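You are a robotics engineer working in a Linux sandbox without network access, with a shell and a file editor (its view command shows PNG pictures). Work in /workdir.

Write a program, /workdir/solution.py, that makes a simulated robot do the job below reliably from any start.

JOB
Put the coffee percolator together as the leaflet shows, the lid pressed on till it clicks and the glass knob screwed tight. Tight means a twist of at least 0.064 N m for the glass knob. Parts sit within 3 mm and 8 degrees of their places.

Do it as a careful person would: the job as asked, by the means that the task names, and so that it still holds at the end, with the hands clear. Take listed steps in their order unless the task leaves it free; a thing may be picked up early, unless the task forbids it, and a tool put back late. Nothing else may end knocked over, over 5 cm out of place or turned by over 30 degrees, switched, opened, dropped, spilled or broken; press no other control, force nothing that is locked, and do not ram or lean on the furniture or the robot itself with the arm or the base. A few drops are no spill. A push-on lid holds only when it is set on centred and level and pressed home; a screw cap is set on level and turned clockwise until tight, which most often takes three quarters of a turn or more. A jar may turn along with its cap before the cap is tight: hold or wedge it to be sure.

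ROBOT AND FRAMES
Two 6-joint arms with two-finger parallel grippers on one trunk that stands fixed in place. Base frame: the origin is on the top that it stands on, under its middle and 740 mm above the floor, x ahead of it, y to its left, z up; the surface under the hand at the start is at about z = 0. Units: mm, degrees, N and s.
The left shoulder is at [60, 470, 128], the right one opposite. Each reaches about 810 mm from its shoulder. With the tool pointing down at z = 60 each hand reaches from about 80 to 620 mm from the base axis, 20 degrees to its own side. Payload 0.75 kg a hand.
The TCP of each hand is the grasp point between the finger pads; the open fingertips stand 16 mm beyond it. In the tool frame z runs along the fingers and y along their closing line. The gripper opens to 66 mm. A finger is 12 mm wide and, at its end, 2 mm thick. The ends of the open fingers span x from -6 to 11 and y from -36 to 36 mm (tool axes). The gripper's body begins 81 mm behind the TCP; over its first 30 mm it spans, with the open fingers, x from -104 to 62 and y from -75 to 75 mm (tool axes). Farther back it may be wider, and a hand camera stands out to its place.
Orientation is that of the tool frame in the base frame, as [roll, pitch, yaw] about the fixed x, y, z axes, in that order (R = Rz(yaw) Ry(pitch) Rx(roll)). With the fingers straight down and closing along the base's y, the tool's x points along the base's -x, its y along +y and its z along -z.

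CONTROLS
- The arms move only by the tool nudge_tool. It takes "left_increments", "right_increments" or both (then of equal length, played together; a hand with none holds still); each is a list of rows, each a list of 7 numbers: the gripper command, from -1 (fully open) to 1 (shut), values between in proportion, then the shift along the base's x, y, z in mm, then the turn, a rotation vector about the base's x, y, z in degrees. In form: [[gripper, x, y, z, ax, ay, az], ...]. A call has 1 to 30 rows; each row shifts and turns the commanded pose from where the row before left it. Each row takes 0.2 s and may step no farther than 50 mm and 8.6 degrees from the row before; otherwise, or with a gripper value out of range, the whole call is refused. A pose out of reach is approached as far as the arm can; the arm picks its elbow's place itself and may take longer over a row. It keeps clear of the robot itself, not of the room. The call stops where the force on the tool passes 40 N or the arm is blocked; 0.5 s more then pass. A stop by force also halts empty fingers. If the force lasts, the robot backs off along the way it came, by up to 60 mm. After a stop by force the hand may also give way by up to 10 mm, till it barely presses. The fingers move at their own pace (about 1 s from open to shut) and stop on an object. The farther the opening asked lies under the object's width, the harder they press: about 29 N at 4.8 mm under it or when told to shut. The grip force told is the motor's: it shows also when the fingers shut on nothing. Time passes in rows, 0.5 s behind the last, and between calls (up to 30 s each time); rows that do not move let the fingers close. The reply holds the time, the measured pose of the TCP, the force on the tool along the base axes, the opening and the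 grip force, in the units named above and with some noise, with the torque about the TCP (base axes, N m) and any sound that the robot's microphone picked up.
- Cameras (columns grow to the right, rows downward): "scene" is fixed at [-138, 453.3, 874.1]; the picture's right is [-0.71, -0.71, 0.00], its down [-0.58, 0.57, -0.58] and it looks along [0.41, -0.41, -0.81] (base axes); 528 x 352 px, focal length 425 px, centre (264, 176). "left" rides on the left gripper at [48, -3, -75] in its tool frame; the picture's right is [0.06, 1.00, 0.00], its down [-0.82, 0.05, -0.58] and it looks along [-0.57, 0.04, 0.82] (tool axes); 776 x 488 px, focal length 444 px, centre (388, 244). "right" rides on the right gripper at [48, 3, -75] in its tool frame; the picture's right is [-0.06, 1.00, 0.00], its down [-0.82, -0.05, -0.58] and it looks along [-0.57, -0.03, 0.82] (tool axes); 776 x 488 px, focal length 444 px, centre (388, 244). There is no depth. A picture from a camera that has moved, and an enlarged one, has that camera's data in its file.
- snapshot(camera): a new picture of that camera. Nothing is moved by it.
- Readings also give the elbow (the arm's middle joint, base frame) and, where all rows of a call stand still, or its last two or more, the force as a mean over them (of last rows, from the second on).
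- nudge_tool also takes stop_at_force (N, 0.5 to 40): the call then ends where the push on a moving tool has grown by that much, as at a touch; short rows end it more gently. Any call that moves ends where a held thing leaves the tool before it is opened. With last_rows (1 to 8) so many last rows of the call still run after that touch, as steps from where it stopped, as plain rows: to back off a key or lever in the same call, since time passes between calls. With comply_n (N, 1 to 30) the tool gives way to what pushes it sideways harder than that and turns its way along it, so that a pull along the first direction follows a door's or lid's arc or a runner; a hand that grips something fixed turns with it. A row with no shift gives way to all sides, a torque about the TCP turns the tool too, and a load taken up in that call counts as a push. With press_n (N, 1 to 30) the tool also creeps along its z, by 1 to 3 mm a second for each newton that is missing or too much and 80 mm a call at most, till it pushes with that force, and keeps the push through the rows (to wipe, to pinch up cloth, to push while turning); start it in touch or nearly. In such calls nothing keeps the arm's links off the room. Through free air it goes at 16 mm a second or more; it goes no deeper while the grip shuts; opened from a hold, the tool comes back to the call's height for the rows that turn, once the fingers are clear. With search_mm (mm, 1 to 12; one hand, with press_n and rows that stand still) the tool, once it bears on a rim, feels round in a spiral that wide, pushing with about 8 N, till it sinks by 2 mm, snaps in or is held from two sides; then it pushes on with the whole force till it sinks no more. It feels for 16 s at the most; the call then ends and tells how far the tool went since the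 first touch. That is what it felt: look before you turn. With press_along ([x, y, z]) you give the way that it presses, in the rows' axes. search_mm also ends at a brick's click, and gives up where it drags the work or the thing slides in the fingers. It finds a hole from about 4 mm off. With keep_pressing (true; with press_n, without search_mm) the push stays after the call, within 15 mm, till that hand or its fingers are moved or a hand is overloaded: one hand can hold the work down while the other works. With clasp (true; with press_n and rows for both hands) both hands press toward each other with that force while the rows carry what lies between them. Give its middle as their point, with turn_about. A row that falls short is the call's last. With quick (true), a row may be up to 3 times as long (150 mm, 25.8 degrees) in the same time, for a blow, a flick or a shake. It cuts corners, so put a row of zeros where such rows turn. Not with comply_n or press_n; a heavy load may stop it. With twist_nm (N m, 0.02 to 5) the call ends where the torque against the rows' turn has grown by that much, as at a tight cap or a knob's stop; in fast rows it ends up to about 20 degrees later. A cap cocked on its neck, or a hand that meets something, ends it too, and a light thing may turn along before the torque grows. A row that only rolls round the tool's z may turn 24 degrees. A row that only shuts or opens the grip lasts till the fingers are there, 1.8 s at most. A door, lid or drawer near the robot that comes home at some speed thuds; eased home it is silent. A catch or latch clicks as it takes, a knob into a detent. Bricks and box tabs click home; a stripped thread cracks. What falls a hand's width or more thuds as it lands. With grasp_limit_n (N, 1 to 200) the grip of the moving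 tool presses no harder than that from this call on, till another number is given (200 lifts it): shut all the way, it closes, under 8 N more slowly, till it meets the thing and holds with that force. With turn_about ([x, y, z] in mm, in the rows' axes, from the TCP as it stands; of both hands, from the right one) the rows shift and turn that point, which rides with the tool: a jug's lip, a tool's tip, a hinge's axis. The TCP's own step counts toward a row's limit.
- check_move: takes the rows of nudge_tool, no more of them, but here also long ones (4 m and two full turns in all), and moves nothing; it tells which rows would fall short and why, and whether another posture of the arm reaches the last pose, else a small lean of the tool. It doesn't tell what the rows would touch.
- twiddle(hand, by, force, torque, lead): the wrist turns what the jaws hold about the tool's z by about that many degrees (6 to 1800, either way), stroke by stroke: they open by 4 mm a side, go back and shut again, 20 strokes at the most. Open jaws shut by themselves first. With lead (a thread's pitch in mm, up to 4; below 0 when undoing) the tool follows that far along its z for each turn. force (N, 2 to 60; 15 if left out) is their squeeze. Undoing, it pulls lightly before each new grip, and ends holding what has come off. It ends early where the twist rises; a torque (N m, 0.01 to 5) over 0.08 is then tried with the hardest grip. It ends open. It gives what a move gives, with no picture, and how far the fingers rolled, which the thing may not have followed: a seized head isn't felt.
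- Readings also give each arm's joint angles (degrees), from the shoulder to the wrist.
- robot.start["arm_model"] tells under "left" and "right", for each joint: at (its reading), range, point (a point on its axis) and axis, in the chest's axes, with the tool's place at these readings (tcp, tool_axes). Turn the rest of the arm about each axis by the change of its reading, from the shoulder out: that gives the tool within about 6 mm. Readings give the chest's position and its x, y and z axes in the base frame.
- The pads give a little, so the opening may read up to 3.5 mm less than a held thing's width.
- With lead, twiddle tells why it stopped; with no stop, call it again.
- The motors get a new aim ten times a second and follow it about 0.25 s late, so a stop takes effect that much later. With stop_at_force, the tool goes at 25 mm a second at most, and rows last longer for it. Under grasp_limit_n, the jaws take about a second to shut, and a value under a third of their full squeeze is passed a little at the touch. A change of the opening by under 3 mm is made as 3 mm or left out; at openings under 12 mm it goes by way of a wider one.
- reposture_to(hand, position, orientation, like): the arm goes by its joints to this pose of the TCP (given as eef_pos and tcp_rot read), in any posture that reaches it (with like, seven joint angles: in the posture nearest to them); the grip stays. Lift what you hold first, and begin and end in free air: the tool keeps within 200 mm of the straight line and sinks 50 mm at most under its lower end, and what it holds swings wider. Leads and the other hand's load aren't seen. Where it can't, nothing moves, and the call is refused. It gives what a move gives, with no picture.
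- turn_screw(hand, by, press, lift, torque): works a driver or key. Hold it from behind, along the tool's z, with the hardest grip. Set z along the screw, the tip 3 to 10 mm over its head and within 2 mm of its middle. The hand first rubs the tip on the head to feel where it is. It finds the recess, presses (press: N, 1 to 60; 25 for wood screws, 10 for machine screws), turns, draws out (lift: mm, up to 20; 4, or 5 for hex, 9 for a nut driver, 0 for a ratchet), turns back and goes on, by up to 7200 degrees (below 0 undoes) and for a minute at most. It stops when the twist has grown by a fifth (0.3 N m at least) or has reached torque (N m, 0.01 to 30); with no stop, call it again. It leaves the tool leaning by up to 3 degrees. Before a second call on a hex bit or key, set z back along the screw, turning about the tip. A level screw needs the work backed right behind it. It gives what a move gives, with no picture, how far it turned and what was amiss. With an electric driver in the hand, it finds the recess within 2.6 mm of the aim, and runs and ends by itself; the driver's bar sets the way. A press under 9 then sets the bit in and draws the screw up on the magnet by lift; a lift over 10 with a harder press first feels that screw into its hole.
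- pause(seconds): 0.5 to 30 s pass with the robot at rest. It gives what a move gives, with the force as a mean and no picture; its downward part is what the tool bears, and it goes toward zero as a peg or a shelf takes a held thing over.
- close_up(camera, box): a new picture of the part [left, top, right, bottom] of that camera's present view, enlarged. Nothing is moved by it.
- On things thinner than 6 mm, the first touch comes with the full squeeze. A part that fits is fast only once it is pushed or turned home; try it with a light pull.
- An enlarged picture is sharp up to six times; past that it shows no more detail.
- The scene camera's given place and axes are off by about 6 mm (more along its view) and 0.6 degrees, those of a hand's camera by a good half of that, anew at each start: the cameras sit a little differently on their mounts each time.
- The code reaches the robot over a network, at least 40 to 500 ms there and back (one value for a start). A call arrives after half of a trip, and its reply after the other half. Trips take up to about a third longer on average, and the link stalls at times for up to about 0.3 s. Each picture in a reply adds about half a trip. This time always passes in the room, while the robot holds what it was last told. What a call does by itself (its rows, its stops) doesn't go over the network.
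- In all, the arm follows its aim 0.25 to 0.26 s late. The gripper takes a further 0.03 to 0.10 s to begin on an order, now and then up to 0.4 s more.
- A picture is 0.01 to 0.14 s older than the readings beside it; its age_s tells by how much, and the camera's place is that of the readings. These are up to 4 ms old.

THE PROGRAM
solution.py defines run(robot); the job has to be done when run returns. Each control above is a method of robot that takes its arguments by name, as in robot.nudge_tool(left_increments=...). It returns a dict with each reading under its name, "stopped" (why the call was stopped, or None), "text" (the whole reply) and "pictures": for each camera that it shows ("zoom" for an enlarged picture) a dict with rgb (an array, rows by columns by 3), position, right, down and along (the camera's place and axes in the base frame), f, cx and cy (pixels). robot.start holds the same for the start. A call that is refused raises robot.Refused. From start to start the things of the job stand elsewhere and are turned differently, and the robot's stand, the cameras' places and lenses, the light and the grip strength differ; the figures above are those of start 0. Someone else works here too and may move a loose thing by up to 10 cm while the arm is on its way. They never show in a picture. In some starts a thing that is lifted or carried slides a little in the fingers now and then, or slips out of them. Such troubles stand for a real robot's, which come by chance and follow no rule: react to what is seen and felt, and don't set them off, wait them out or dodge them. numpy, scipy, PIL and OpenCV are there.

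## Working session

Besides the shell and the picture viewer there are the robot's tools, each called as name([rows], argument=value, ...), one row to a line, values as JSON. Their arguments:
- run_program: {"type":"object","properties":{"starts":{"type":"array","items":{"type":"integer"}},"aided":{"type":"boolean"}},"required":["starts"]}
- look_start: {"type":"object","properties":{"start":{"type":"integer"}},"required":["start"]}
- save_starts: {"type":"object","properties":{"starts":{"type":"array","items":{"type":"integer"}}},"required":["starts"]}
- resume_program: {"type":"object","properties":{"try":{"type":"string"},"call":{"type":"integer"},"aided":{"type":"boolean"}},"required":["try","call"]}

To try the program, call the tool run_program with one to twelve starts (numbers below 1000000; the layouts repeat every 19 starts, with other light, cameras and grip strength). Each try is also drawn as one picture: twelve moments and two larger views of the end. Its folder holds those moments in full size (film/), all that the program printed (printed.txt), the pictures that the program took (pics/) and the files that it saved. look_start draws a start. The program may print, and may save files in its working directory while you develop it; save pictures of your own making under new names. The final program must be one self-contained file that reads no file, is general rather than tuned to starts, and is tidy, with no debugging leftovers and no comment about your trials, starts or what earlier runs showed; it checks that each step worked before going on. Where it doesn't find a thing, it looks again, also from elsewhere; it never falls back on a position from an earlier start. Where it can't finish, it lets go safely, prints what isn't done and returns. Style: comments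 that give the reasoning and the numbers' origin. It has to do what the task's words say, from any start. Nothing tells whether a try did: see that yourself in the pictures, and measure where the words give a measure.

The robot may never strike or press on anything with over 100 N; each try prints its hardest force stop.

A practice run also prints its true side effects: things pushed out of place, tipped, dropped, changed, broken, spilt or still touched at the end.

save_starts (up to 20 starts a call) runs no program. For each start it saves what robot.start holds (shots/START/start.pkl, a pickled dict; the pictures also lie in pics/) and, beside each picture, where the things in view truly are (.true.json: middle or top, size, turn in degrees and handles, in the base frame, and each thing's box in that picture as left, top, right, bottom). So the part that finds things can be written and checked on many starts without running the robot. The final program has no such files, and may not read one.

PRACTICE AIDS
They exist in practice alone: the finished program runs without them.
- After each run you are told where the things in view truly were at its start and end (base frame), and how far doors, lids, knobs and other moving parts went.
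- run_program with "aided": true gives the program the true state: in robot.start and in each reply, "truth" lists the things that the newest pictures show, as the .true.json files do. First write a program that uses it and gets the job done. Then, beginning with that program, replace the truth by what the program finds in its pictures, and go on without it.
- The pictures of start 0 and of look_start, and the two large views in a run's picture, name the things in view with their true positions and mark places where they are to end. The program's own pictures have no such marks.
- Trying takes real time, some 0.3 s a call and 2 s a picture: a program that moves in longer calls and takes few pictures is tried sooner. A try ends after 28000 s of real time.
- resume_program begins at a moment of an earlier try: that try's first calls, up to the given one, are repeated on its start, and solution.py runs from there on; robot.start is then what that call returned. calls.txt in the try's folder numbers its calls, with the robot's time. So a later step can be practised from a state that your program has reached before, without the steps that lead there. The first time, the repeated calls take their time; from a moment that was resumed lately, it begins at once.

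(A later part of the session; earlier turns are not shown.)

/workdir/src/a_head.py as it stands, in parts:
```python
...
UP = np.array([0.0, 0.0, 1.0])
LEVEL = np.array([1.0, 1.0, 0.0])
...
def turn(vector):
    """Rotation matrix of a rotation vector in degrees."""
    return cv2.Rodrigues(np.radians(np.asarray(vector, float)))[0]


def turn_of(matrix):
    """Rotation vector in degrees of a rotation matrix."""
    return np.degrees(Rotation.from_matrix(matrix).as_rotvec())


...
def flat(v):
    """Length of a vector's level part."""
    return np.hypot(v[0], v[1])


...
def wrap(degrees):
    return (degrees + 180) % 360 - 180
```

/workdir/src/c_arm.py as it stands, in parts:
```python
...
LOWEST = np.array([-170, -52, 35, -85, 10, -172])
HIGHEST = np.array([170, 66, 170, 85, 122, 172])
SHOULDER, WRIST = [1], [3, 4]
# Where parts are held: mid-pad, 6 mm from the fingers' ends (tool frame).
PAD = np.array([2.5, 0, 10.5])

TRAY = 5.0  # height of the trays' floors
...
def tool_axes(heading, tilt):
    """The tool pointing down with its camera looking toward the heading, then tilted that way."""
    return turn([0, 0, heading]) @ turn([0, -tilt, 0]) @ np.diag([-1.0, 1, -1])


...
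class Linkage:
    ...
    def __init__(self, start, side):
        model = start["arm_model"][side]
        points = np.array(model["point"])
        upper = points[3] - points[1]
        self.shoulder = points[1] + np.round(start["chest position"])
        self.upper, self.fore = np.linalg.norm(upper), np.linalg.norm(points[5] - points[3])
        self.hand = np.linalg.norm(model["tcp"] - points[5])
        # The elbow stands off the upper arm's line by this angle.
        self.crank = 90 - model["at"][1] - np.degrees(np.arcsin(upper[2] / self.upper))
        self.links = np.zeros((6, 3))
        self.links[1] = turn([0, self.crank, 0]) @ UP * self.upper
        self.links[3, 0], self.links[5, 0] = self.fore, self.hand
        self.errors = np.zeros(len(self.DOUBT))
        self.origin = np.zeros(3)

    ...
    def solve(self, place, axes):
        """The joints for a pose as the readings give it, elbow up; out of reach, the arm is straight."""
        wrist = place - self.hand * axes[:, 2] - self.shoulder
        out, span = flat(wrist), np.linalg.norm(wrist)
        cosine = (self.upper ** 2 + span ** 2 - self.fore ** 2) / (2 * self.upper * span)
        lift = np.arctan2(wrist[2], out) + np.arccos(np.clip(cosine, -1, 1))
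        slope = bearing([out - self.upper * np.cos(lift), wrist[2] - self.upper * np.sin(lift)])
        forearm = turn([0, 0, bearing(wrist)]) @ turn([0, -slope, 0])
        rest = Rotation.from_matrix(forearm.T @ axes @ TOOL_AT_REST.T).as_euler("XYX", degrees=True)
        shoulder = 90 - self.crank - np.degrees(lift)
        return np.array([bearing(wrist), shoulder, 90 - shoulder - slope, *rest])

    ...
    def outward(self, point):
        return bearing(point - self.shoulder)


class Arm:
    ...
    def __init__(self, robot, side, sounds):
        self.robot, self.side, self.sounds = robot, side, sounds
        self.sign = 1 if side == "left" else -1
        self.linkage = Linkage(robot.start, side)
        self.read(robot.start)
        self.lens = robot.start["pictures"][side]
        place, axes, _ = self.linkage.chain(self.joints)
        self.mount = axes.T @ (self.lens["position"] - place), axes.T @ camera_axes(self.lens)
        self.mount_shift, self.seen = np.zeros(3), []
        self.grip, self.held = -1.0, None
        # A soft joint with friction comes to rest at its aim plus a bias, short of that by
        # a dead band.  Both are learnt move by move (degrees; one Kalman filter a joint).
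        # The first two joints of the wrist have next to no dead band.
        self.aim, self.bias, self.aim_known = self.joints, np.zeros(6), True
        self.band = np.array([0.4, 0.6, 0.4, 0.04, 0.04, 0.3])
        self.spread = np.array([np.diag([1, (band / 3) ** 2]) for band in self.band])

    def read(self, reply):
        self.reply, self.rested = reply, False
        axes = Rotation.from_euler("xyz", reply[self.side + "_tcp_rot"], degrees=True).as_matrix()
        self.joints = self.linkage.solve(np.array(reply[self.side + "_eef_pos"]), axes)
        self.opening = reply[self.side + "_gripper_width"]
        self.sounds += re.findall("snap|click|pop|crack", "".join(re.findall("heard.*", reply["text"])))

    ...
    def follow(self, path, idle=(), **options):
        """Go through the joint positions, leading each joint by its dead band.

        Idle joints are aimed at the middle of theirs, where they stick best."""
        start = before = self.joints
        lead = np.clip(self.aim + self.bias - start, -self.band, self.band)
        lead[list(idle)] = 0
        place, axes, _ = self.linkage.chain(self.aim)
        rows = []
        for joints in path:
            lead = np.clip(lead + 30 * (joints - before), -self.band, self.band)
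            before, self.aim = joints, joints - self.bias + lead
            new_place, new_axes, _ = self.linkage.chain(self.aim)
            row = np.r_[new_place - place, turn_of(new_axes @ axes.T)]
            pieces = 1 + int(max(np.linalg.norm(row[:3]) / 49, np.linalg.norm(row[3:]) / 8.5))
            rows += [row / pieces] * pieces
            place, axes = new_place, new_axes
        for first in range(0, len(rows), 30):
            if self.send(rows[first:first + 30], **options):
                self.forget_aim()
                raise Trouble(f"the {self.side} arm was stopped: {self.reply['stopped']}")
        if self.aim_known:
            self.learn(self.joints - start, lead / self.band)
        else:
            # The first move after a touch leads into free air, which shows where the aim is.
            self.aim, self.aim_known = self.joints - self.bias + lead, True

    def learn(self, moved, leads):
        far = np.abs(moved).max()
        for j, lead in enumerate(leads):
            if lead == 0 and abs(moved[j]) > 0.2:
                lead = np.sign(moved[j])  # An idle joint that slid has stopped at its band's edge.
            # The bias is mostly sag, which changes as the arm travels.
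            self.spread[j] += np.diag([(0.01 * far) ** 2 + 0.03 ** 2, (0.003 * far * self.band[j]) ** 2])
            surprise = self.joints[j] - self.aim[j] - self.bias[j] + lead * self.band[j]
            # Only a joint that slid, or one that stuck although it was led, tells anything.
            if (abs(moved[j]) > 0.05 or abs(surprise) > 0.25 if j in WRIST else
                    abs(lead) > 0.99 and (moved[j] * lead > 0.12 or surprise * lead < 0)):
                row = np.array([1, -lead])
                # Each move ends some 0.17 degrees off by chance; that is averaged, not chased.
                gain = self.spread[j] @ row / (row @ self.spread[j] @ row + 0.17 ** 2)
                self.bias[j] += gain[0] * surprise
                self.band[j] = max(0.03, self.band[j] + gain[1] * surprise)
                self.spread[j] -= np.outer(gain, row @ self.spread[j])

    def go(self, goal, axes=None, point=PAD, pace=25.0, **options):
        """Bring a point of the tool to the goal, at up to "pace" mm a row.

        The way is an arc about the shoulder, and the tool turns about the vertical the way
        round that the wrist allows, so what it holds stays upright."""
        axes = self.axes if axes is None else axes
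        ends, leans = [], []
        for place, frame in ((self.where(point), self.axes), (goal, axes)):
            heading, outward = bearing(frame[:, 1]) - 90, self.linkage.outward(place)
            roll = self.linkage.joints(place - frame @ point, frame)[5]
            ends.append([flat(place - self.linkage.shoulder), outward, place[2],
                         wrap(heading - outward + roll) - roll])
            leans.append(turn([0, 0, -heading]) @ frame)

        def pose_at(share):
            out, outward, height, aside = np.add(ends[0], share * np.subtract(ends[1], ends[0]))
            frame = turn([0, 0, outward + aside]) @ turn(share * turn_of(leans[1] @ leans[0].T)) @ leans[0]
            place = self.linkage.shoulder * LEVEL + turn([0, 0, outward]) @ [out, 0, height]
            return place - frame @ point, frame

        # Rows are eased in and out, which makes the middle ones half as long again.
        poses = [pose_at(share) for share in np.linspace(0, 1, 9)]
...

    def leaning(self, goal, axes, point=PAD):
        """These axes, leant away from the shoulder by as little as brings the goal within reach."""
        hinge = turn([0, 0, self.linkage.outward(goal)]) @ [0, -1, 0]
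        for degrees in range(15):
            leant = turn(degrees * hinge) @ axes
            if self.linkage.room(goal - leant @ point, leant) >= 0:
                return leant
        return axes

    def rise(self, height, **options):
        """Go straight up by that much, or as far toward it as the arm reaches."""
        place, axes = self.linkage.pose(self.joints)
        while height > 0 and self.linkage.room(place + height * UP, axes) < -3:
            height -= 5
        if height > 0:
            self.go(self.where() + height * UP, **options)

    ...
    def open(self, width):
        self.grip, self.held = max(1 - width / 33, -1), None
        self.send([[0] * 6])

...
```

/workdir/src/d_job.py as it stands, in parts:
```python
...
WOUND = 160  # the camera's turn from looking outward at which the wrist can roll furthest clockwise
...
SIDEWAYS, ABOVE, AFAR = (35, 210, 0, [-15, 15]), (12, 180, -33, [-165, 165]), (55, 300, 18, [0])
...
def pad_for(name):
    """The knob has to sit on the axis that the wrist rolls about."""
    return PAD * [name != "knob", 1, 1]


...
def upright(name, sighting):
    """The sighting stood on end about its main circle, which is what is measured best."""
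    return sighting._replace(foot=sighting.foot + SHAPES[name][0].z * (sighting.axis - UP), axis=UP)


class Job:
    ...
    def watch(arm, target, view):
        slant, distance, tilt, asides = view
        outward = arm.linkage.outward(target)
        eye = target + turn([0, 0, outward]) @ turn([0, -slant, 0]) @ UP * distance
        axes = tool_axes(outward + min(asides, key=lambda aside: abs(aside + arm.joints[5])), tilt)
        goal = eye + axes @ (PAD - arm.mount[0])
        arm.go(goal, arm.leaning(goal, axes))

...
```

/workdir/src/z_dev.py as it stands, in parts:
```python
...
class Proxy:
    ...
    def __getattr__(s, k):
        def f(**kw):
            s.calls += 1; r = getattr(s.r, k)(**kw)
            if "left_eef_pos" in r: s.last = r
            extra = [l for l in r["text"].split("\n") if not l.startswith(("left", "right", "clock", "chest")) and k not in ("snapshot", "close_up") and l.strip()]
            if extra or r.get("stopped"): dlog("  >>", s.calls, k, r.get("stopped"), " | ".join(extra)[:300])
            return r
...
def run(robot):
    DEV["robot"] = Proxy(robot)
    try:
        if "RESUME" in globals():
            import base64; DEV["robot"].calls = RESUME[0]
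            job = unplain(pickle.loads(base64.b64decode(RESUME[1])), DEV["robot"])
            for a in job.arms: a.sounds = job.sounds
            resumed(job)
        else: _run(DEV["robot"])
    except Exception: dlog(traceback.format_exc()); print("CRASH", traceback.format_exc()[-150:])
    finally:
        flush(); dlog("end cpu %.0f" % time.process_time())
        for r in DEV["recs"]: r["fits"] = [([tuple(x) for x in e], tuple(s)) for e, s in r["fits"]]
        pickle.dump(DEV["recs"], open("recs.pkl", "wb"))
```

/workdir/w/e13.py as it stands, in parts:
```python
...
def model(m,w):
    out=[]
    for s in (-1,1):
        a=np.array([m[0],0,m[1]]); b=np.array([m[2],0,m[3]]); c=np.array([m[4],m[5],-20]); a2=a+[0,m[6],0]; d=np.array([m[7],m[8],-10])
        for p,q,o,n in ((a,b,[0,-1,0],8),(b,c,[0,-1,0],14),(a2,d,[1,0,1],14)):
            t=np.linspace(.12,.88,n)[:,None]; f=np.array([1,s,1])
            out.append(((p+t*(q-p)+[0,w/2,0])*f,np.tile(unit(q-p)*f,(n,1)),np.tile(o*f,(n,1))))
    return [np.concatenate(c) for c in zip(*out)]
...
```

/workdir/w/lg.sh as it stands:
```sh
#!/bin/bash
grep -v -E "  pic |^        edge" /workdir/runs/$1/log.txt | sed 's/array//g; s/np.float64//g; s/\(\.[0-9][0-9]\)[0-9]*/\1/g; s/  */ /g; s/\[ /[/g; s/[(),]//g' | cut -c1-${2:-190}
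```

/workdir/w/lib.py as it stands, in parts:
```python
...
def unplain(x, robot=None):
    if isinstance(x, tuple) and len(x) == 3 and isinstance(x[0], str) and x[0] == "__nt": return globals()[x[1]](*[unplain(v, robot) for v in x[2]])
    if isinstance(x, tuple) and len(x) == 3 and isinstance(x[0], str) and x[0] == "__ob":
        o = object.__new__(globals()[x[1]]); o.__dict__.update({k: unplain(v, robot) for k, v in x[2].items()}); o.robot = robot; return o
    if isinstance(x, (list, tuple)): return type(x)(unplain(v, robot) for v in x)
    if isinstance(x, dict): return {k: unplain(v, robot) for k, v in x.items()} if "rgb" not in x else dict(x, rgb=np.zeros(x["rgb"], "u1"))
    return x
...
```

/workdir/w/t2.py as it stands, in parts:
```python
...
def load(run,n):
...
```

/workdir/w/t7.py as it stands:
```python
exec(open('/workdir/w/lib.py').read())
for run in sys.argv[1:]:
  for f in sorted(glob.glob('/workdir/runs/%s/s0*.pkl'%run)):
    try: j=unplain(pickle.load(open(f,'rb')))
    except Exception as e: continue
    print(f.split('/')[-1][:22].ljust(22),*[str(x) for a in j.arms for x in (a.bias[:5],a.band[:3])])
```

View /workdir/runs/022_start6/film.png

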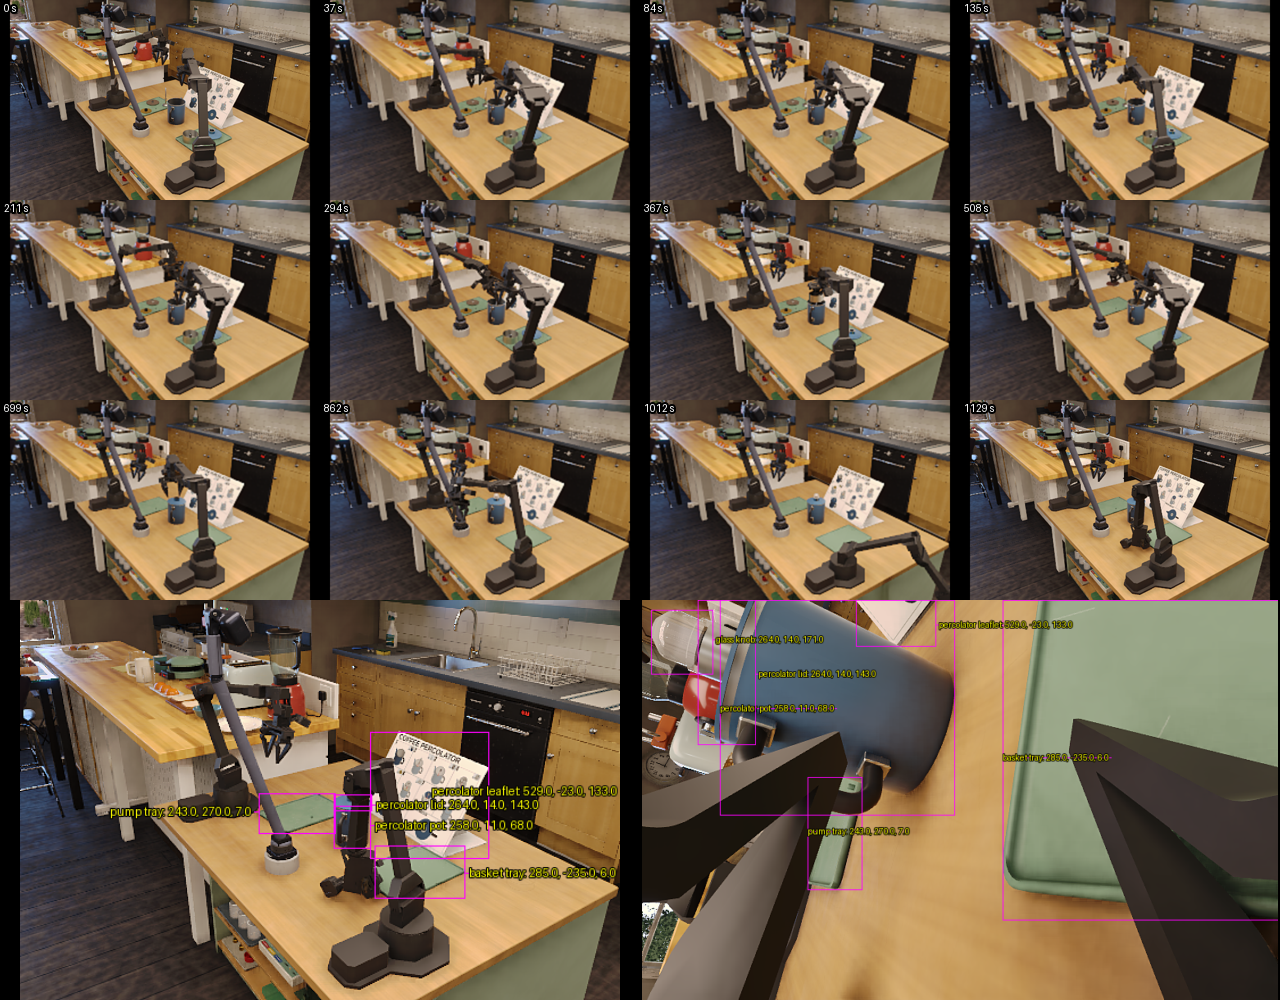

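```bash
cd /workdir; cat > w/t8.py <<'E'
exec(open('/workdir/w/lib.py').read())
f=glob.glob('runs/022_start6/s0424*')[0]; job=unplain(pickle.load(open(f,'rb'))); R=job.arms[1]
log=[]
def follow(path,idle=(),**k): log.extend(path); R.joints=path[-1]
R.follow=follow
job.watch(R,job.pot+160*UP,ABOVE); print(R.joints); log.clear()
goal=job.pot+210*UP; pad=pad_for('knob'); R.go(goal,R.leaning(goal,tool_axes(R.linkage.outward(goal)+WOUND,0),pad),pad,pace=12)
print(np.array(log)[::8].round())
E
python3 w/t8.py; python3 w/t7.py 022_start6 | tail -22 | cut -c1-22,72-
```

```text
[ 62.43   5.08  86.57  11.52  59.88 156.66]
[[  62.    5.   86.   12.   60.  156.]
 [  57.   13.   76.   24.   75.  125.]
 [  56.   34.   42.   27.  108.   90.]
 [  59.   51.   12.   24.  132.   66.]
 [  61.   51.   12.   19.  135.   53.]
 [  66.   52.   12.    2.  138.    8.]
 [  70.   51.   12.  -12.  132.  -38.]
 [  71.   50.   12.  -14.  128.  -56.]
 [  71.   44.   22.  -13.  118.  -80.]
 [  69.   34.   41.   -6.  102. -123.]
 [  66.   36.   39.   -1.  104. -157.]]
s0374_pick_knob.pkl    [ 0.16 -0.57 -0.16 -0.29  0.49] [0.38 0.41 0.55]
s0393_put_knob.pkl     [-0.35 -1.34  0.74  0.2   0.2 ] [0.25 0.58 0.46]
s0408_fasten_knob.pkl  [ 0.33  2.06 -2.97 -0.66  3.8 ] [0.25 0.26 0.03]
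s0424_inspect_knob.pkl [ 0.33  2.06 -2.97 -0.66  3.8 ] [0.25 0.26 0.03]
s0487_recover_knob.pkl [ -89.26 -264.74  186.29  129.11   -2.78] [497.62  19.35 360.6 ]
s0497_inspect_knob.pkl [ -89.26 -263.46  186.29  128.79   -2.74] [526.83  62.7  360.6 ]
s0535_refind_pot.pkl   [ -89.27 -263.3   186.25   81.56   -2.98] [843.63 152.78 481.67]
s0580_recover_knob.pkl [ -89.28 -263.21  186.61   80.02   -3.33] [1270.43  304.82  736.2 ]
s0582_inspect_knob.pkl [ -89.28 -263.21  186.61   80.02   -3.33] [1270.43  304.82  736.2 ]
s0584_recover_knob.pkl [ -89.28 -263.21  186.61   80.02   -3.33] [1270.43  304.82  736.2 ]
s0586_inspect_knob.pkl [ -89.28 -263.21  186.61   80.02   -3.33] [1270.43  304.82  736.2 ]
s0601_recover_knob.pkl [ -89.28 -263.21  186.61    1.07   -6.21] [1270.43  304.82  736.2 ]
s0603_inspect_knob.pkl [ -89.28 -263.21  186.61    1.07   -6.21] [1270.43  304.82  736.2 ]
s0604_recover_knob.pkl [ -89.28 -263.21  186.61    1.07   -6.21] [1270.43  304.82  736.2 ]
s0606_inspect_knob.pkl [ -89.28 -263.21  186.61    1.07   -6.21] [1270.43  304.82  736.2 ]
s0607_recover_knob.pkl [ -89.28 -263.21  186.61    1.07   -6.21] [1270.43  304.82  736.2 ]
s0609_inspect_knob.pkl [ -89.28 -263.21  186.61    1.07   -6.21] [1270.43  304.82  736.2 ]
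s0610_recover_knob.pkl [ -89.28 -263.21  186.61    1.07   -6.21] [1270.43  304.82  736.2 ]
s0612_inspect_knob.pkl [ -89.28 -263.21  186.61    1.07   -6.21] [1270.43  304.82  736.2 ]
s0616_recover_knob.pkl [ -89.28 -263.21  186.61    1.07   -6.21] [1270.43  304.82  736.2 ]
s0618_inspect_knob.pkl [ -89.28 -263.21  186.61    1.07   -6.21] [1270.43  304.82  736.2 ]
s0619_recover_knob.pkl [ -89.28 -263.21  186.61    1.07   -6.21] [1270.43  304.82  736.2 ]
```

```bash
cd /workdir; python3 - <<'E'
p='src/c_arm.py'; s=open(p).read()
s=s.replace('''        """The joints for a pose as the readings give it, elbow up; out of reach, the arm is straight."""
        wrist = place - self.hand * axes[:, 2] - self.shoulder
        out, span''','''        """The joints for a pose as the readings give it, elbow up; out of reach, it falls short."""
        wrist = place - self.hand * axes[:, 2] - self.shoulder
        # The last 2 mm would take the elbow through the 10 degrees next to straight.
        wrist *= min(1, (self.upper + self.fore - 2) / np.linalg.norm(wrist))
        out, span''')
s=s.replace('''        self.links = np.zeros((6, 3))
''','''        self.ranges = (np.delete(model["range"], 2, 0) + [2, -2]).T
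        self.links = np.zeros((6, 3))
''')
s=s.replace('''        for joints in path:
            lead''','''        for joints in np.clip(path, *self.linkage.ranges):
            lead''')
s=s.replace('''        if self.aim_known:
            self.learn(self.joints - start, lead / self.band)
        else:
            # The first move after a touch leads into free air, which shows where the aim is.
''','''        if self.aim_known and np.abs(self.joints - before).max() < 8:
            self.learn(self.joints - start, lead / self.band)
        else:
            # After a touch, or a miss that no friction explains, the arm shows where its aim is.
''')
s=s.replace('''        self.band = np.array([0.4, 0.6, 0.4, 0.04, 0.04, 0.3])
''','''        self.band = BAND.copy()
''')
s=s.replace('''        # The first two joints of the wrist have next to no dead band.
''','')
s=s.replace('''SHOULDER, WRIST = [1], [3, 4]
''','''SHOULDER, WRIST = [1], [3, 4]
# The joints' usual dead bands in degrees; the first two of the wrist have next to none.
BAND = np.array([0.4, 0.6, 0.4, 0.04, 0.04, 0.3])
''')
s=s.replace('''                self.bias[j] += gain[0] * surprise
                self.band[j] = max(0.03, self.band[j] + gain[1] * surprise)
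''','''                self.bias[j] = np.clip(self.bias[j] + gain[0] * surprise, -7, 7)
                self.band[j] = np.clip(self.band[j] + gain[1] * surprise, BAND[j] / 2, BAND[j] * 2)
''')
s=s.replace('''        The way is an arc about the shoulder, and the tool turns about the vertical the way
        round that the wrist allows, so what it holds stays upright."""
        axes = self.axes if axes is None else axes
        ends, leans = [], []
''','''        The way is an arc about the shoulder.  The tool turns the way round that the wrist allows:
        about its own axis, or about the vertical if it holds something, which so stays upright."""
        axes = self.axes if axes is None else axes
        ends, leans, laden = [], [], self.held is not None
''')
s=s.replace('''            ends.append([flat(place - self.linkage.shoulder), outward, place[2],
                         wrap(heading - outward + roll) - roll])
            leans.append(turn([0, 0, -heading]) @ frame)
''','''            aside = wrap(heading - outward + roll) - roll
            ends.append([flat(place - self.linkage.shoulder), outward, place[2], aside])
            leans.append(turn([0, 0, -outward - aside * laden]) @ frame @ turn([0, 0, aside * (not laden)]))
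''')
s=s.replace('''            frame = turn([0, 0, outward + aside]) @ turn(share * turn_of(leans[1] @ leans[0].T)) @ leans[0]
            place = self.linkage.shoulder * LEVEL + turn([0, 0, outward]) @ [out, 0, height]
''','''            lean = turn(share * turn_of(leans[1] @ leans[0].T)) @ leans[0]
            frame = turn([0, 0, outward + aside * laden]) @ lean @ turn([0, 0, -aside * (not laden)])
            place = self.linkage.shoulder * LEVEL + turn([0, 0, outward]) @ [out, 0, height]
            frame = self.leaning(place, frame, point, elbow=27)
''')
a=s.index('    def leaning'); b=s.index('    def rise')
s=s[:a]+'''    def leaning(self, goal, axes, point=PAD, elbow=LOWEST[2]):
        """These axes, leant away from the shoulder by as little as brings the goal within reach."""
        hinge = turn([0, 0, self.linkage.outward(goal)]) @ [0, -1, 0]
        for degrees in range(36):
            leant = turn(degrees * hinge) @ axes
            joints = self.linkage.joints(goal - leant @ point, leant)
            if joints[2] >= elbow and joints[4] <= HIGHEST[4]:
                break
        return leant

'''+s[b:]
open(p,'w').write(s)
p='src/z_dev.py'; s=open(p).read()
s=s.replace('''if not l.startswith(("left", "right", "clock", "chest")) and k''','''if not l.startswith(("left_", "right_", "clock", "chest", "stops so far", "right joints allow", "left joints allow")) and k''')
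s=s.replace('''            for a in job.arms: a.sounds = job.sounds
''','''            for a in job.arms:
                a.sounds = job.sounds
                if not hasattr(a.linkage, "ranges"): a.linkage.ranges = np.array([[-173, -102, 4, -173, -103, -173], [173, 68, 176, 173, 124, 173.]])
''')
open(p,'w').write(s)
E
sed -i 's/^log=\[\]/log=[]/' w/t8.py; python3 w/t8.py; for r in 022_start3 022_start4 022_start6 022_start7; do echo "#### $r"; w/lg.sh $r 140 | grep -E "^!!|seated|votes|cal " | head -34 | grep -v "^cal" | tail -n +11; done
```

```text
[ 62.43   5.08  86.57  11.52  59.88 156.66]
[[  62.    5.   87.   11.   60.  156.]
 [  63.    7.   84.   10.   63.  131.]
 [  63.   10.   79.    8.   68.   88.]
 [  64.   13.   75.    6.   72.   56.]
 [  64.   14.   73.    6.   74.   44.]
 [  65.   17.   68.    4.   79.    5.]
 [  65.   21.   62.    3.   85.  -37.]
 [  65.   23.   59.    2.   87.  -54.]
 [  65.   26.   55.    2.   91.  -80.]
 [  66.   31.   47.    0.   98. -124.]
 [  66.   36.   39.   -0.  104. -157.]]
#### 022_start3
votes spring [[140.0 190.0 5.0] 2.88 3 [458.0 103.0 5.0] 0.3 1 [300.0 -143.0 5.0] 0.14 1]
 stem seated [-0.7  -1.83 -1.92] 0.09 0.81 [] False
 spring seated [-0.61 -0.48 -0. ] 0.00 0.63 [] False
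 basket seated [0.62 -0.54 0.07] 0.17 0.87 [] False
 filter seated [0.92 -1.45 -2.07] 0.44 0.63 [] False
 spreader seated [0.8  -0.61 -1.23] 0.10 0.88 [] False
 lid seated [-0.04 -0.  -0. ] 0.28 0.97 ['snap'] False
!! put knob the right arm was stopped: stopped in row 6 right hand: the held thing left the tool; the commanded pose is now the measured one
 knob seated [0.05 -0.02 4.47] 0.11 0.91 ['snap'] False
 knob seated [0.12 0.04 2.1 ] 0.10 0.95 ['snap'] False
!! inspect knob the right arm was stopped: stopped in row 5 right hand: the force on the tool passed its limit at 42 N the readings are from
votes lid [[250.0 -17.0 127.0] 0.15 1]
!! refind pot the right arm was stopped: stopped in row 14 right hand: the arm was blocked; the commanded pose is now the measured one
!! inspect knob the right arm was stopped: stopped in row 14 right hand: the arm was blocked; the commanded pose is now the measured one
!! refind pot the right arm was stopped: stopped in row 19 right hand: the arm was blocked; the commanded pose is now the measured one
!! inspect knob the right arm was stopped: stopped in row 19 right hand: the arm was blocked; the commanded pose is now the measured one
!! inspect knob the pot is not to be seen
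!! refind pot the right arm was stopped: stopped in row 10 right hand: the arm was blocked; the commanded pose is now the measured one
!! inspect knob the right arm was stopped: stopped in row 10 right hand: the arm was blocked; the commanded pose is now the measured one
!! refind pot the right arm was stopped: stopped in row 7 right hand: the arm was blocked; the commanded pose is now the measured one
#### 022_start4
votes spring [[247.0 219.0 5.0] 3.6 4]
 stem seated [1.59 -1.28 -3.21] 0.11 0.83 [] False
 spring seated [0.55 -0.82 0. ] 0.00 0.57 [] False
 basket seated [1.41 0.37 0.06] 0.19 0.91 [] False
 filter seated [1.77 -0.61 -0.89] 0.39 0.79 [] False
 spreader seated [-0.52 0.57 -0.94] 0.10 0.86 [] False
 lid seated [-0.01 -0.01 0. ] 0.06 0.98 ['snap'] False
 knob seated [0.02 0.05 3.99] 0.06 0.91 ['snap'] False
 knob seated [0.06 0.07 1.11] 0.07 0.85 ['snap'] False
!! inspect knob the knob is not where it was
!! refind pot the right arm was stopped: stopped in row 8 right hand: the force on the tool passed its limit at 41 N the readings are from a
!! inspect knob the right arm was stopped: stopped in row 8 right hand: the force on the tool passed its limit at 41 N the readings are from
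!! refind pot the right arm was stopped: stopped in row 11 right hand: the force on the tool passed its limit at 48 N the readings are from 
!! inspect knob the right arm was stopped: stopped in row 11 right hand: the force on the tool passed its limit at 48 N the readings are fro
!! refind pot the right arm was stopped: stopped in row 8 right hand: the arm was blocked; the commanded pose is now the measured one
!! inspect knob the right arm was stopped: stopped in row 8 right hand: the arm was blocked; the commanded pose is now the measured one
!! recover knob the right arm was stopped: stopped in row 3 right hand: the arm was blocked; the commanded pose is now the measured one
#### 022_start6
votes spring [[155.0 314.0 5.0] 2.53 3 [416.0 210.0 5.0] 0.13 1]
 stem seated [-0.52 -1.37 -1.77] 0.09 0.83 [] False
 spring seated [0.06 -1.83 0. ] 0.00 0.59 [] False
 basket seated [-0.96 -0.6  0.01] 0.06 0.88 [] False
 filter seated [-0.55 -0.39 -0.57] 0.58 0.74 [] False
 spreader seated [-0.39 -0.77 -1.61] 0.20 0.89 [] False
 lid seated [0.05 0.02 -0. ] 0.18 0.96 ['snap'] False
!! pick knob the knob is not where it was
votes lid [[270.0 11.0 127.0] 2.32 3]
votes knob [[266.0 -304.0 5.0] 3.76 5 [314.0 -172.0 5.0] 0.19 1]
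 knob seated [0.  0.08 1.8 ] 0.73 0.91 ['snap'] False
!! inspect knob the right arm was stopped: stopped in row 16 right hand: the arm was blocked; the commanded pose is now the measured one
!! refind pot the right arm was stopped: stopped in row 9 right hand: the arm was blocked; the commanded pose is now the measured one
!! inspect knob the right arm was stopped: stopped in row 9 right hand: the arm was blocked; the commanded pose is now the measured one
!! inspect knob the right arm was stopped: stopped in row 3 right hand: the arm was blocked; the commanded pose is now the measured one
!! inspect knob the right arm was stopped: stopped in row 6 right hand: the arm was blocked forearm on something outside; the commanded pose
!! inspect knob the right arm was stopped: stopped in row 2 right hand: the arm was blocked forearm on something outside; the commanded pose
!! inspect knob the right arm was stopped: stopped in row 2 right hand: the arm was blocked forearm on something outside; the commanded pose
!! inspect knob the right arm was stopped: stopped in row 3 right hand: the arm was blocked forearm on something outside; the commanded pose
!! inspect knob the right arm was stopped: stopped in row 11 right hand: the force on the tool passed its limit at 60 N the readings are fro
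#### 022_start7
votes spring [[161.0 267.0 5.0] 2.94 3 [476.0 -143.0 5.0] 0.25 1]
 stem seated [0.2  -0.83 -2.64] 0.16 0.87 [] False
 spring seated [0.12 0.59 0. ] 0.00 0.60 [] False
 basket seated [0.06 -0.42 -0.02] 0.23 0.89 [] False
 filter seated [-0.26 -0.78 -1.65] 0.60 0.71 [] False
!! pick spreader the spreader is not seen in the hand
votes pot [[219.0 -39.0 -0.0] 2.18 3]
votes spreader [[267.0 249.0 5.0] 4.65 5]
 spreader seated [0.21 0.09 -1.31] 0.14 0.92 [] False
 lid seated [0.01 -0.  0.03] 0.21 0.97 ['snap'] False
 knob seated [-0.02 0.07 1.84] 0.28 0.95 ['snap'] False
 knob seated [-0.06 -0.03 0.16] 0.07 0.99 ['snap'] True
```

```bash
cd /workdir; w/lg.sh 022_start7 150 | sed -n '/== pick spreader/,/== put spreader/p' | head -24;  w/lg.sh 022_start7 110 | sed -n '/== put lid/,$p' | grep -E "pressed|rolled|entered|miss|heard"; grep "pic .*spreader" runs/022_start7/log.txt | head -6;  w/lg.sh 022_start6 150 | sed -n '/== pick knob/,/== put knob/p' | head -8
```

```text
== pick spreader call 266 t 458.4 396.0 cpu 38
 heading -45 35.48
 sight spreader [276.54 246.78 3.68] [-0.26 -1.21 -1.41] [0.11 -0.18] 0.98 pad [275.37 249.71 156.97] w 65.7
 heading -45 40.48
 sight spreader [276.09 246.09 3.4 ] [-0.45 -0.68 -0.28] [0.13 -0.12] 1.0 pad [274.91 248.21 49. ] w 65.7
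 sight spreader [275.86 245.8  3.41] [-0.23 -0.29 0.02] [0.15 -0.06] 0.99 pad [275.27 246.49 18.65] w 43.7
 >> 282 pause None heard: thud
 sight spreader None pad [276.26 247.39 163.21] w 0.0
 sight spreader None pad [276.26 247.39 163.21] w 0.0
!! pick spreader the spreader is not seen in the hand
== recover spreader call 284 t 482.4 396.0 cpu 38
== refind spreader call 287 t 487.2 396.0 cpu 39
votes pot [[219.0 -39.0 -0.0] 2.18 3]
votes spreader [[267.0 249.0 5.0] 4.65 5]
== pick spreader call 312 t 535.7 396.0 cpu 40
 heading -105 34.41
 sight spreader [267.03 247.32 4.41] [-0.03 -1.58 -0.47] [-0.13 -0.01] 0.99 pad [267.06 251.19 162.65] w 66.1
 heading -105 39.40
 sight spreader [265.9  246.66 4.03] [-1.13 -0.66 -0.38] [0.09 -0.01] 1.0 pad [263.83 248.26 49.47] w 66.1
 sight spreader [265.6  246.63 3.82] [-0.29 -0.03 -0.21] [0.09 0.04] 1.0 pad [264.68 246.58 18.73] w 43.9
 sight spreader [270.27 244.09 149.42] [0.65 0.35 0.68] [-0.57 -0.55] 1.0 pad [269.14 243.45 164.33] w 15.8
== put spreader call 332 t 566.8 396.0 cpu 41
 lid entered [0.52 -0.66 -0.16] [-1.2 -1.8 -0.7]
 lid miss [0.99 0.14 -0.52]
 pressed 10 [221.69 -35.98 127.16] [-0.4 -1.9 11.4]
 pressed 16 [222.19 -35.57 127.05] [-0.3 -4.6 16.4]
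 >> 397 nudge_tool None heard: snap
 pressed 22 [223.58 -34.47 125.3 ] [-1.1 -6.8 22.6]
 knob entered [-0.96 0.74 2.82] [-0.3 -3.0 0.0]
 knob miss [-0.08 -0.12 2.6 ]
 rolled 726 0.06 [0.02 0.1 0.06] [219.88 -36.99 156.44]
 rolled 696 0.05 [0.11 0.09 0.05] [220. -36.43 156.27]
 rolled 666 0.07 [0.26 -0.18 0.07] [219.97 -35.73 155.91]
 rolled 636 0.08 [0.05 -0.35 0.08] [220.32 -35.63 155.71]
 rolled 606 0.03 [-0.12 -0.45 0.03] [220.8 -36.04 155.46]
 rolled 577 0.03 [-0.37 -0.19 0.03] [220.85 -36.08 155.12]
 rolled 547 0.07 [-0.15 -0.03 0.07] [220.95 -36.07 154.9 ]
 rolled 517 0.11 [-0.14 -0.04 0.11] [220.82 -35.9 154.61]
 rolled 487 0.05 [0.06 -0.19 0.05] [220.85 -34.82 154.59]
 rolled 457 0.08 [0.12 -0.41 0.08] [219.69 -33.64 153.98]
 rolled 435 0.06 [-0.05 -0.45 0.06] [218.66 -32.49 153.31]
 rolled 191 0.07 [0.02 -0.07 0.07] [220.3 -32.73 154. ]
 rolled 161 0.07 [0.41 -0.11 0.07] [220.31 -33.32 153.46]
 rolled 131 0.06 [0.24 -0.18 0.06] [220.05 -33.75 153.16]
 rolled 101 0.05 [-0.06 -0.27 0.05] [219.43 -33.89 153.07]
 rolled 71 0.07 [-0.25 -0.18 0.07] [219.11 -33.16 152.78]
 rolled 40 0.08 [-0.25 0.0 0.08] [218.67 -32.89 152.46]
 rolled 35 0.04 [-0.31 -0.22 0.04] [218.66 -32.89 152.45]
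 rolled 30 0.12 [-0.29 -0.2 0.12] [218.63 -32.85 152.35]
 rolled 25 0.08 [0.05 -0.02 0.08] [218.6 -32.78 152.24]
 rolled 21 0.09 [-0.46 -0.18 0.09] [218.54 -32.76 152.24]
 rolled 15 0.14 [0.01 -0.05 0.14] [218.51 -32.7 152.23]
 rolled 10 0.1 [0.23 -0.03 0.1] [218.37 -32.43 152.12]
 rolled 6 0.17 [-0.12 -0.03 0.17] [218.33 -32.42 152.11]
 rolled 1 0.17 [-0.47 -0.12 0.17] [218.34 -32.34 152.02]
 rolled -4 0.5 [0.28 0.06 0.5] [218.47 -32.48 152. ]
      pic 43 l pick spreader 0.98/1.00
      pic 44 l pick spreader 1.00/0.89
      pic 45 l pick spreader 0.99/0.75
      pic 46 l pick spreader 0.19/0.27
      pic 47 l pick spreader 0.17/0.26
      pic 48 l pick spreader 0.99/1.00
== pick knob call 338 t 561.9 645.2 cpu 40
 heading -45 40.70
 sight knob [189.78 -315.91 5.09] [1.07 -0.56 0.08] [-0.08 0.01] 0.96 pad [184.93 -317.85 168.11] w 66.0
 heading -45 40.85
 sight knob None pad [184.95 -319.24 62.1 ] w 66.0
!! pick knob the knob is not where it was
== recover knob call 346 t 561.9 657.2 cpu 40
== refind knob call 349 t 561.9 664.4 cpu 40
```

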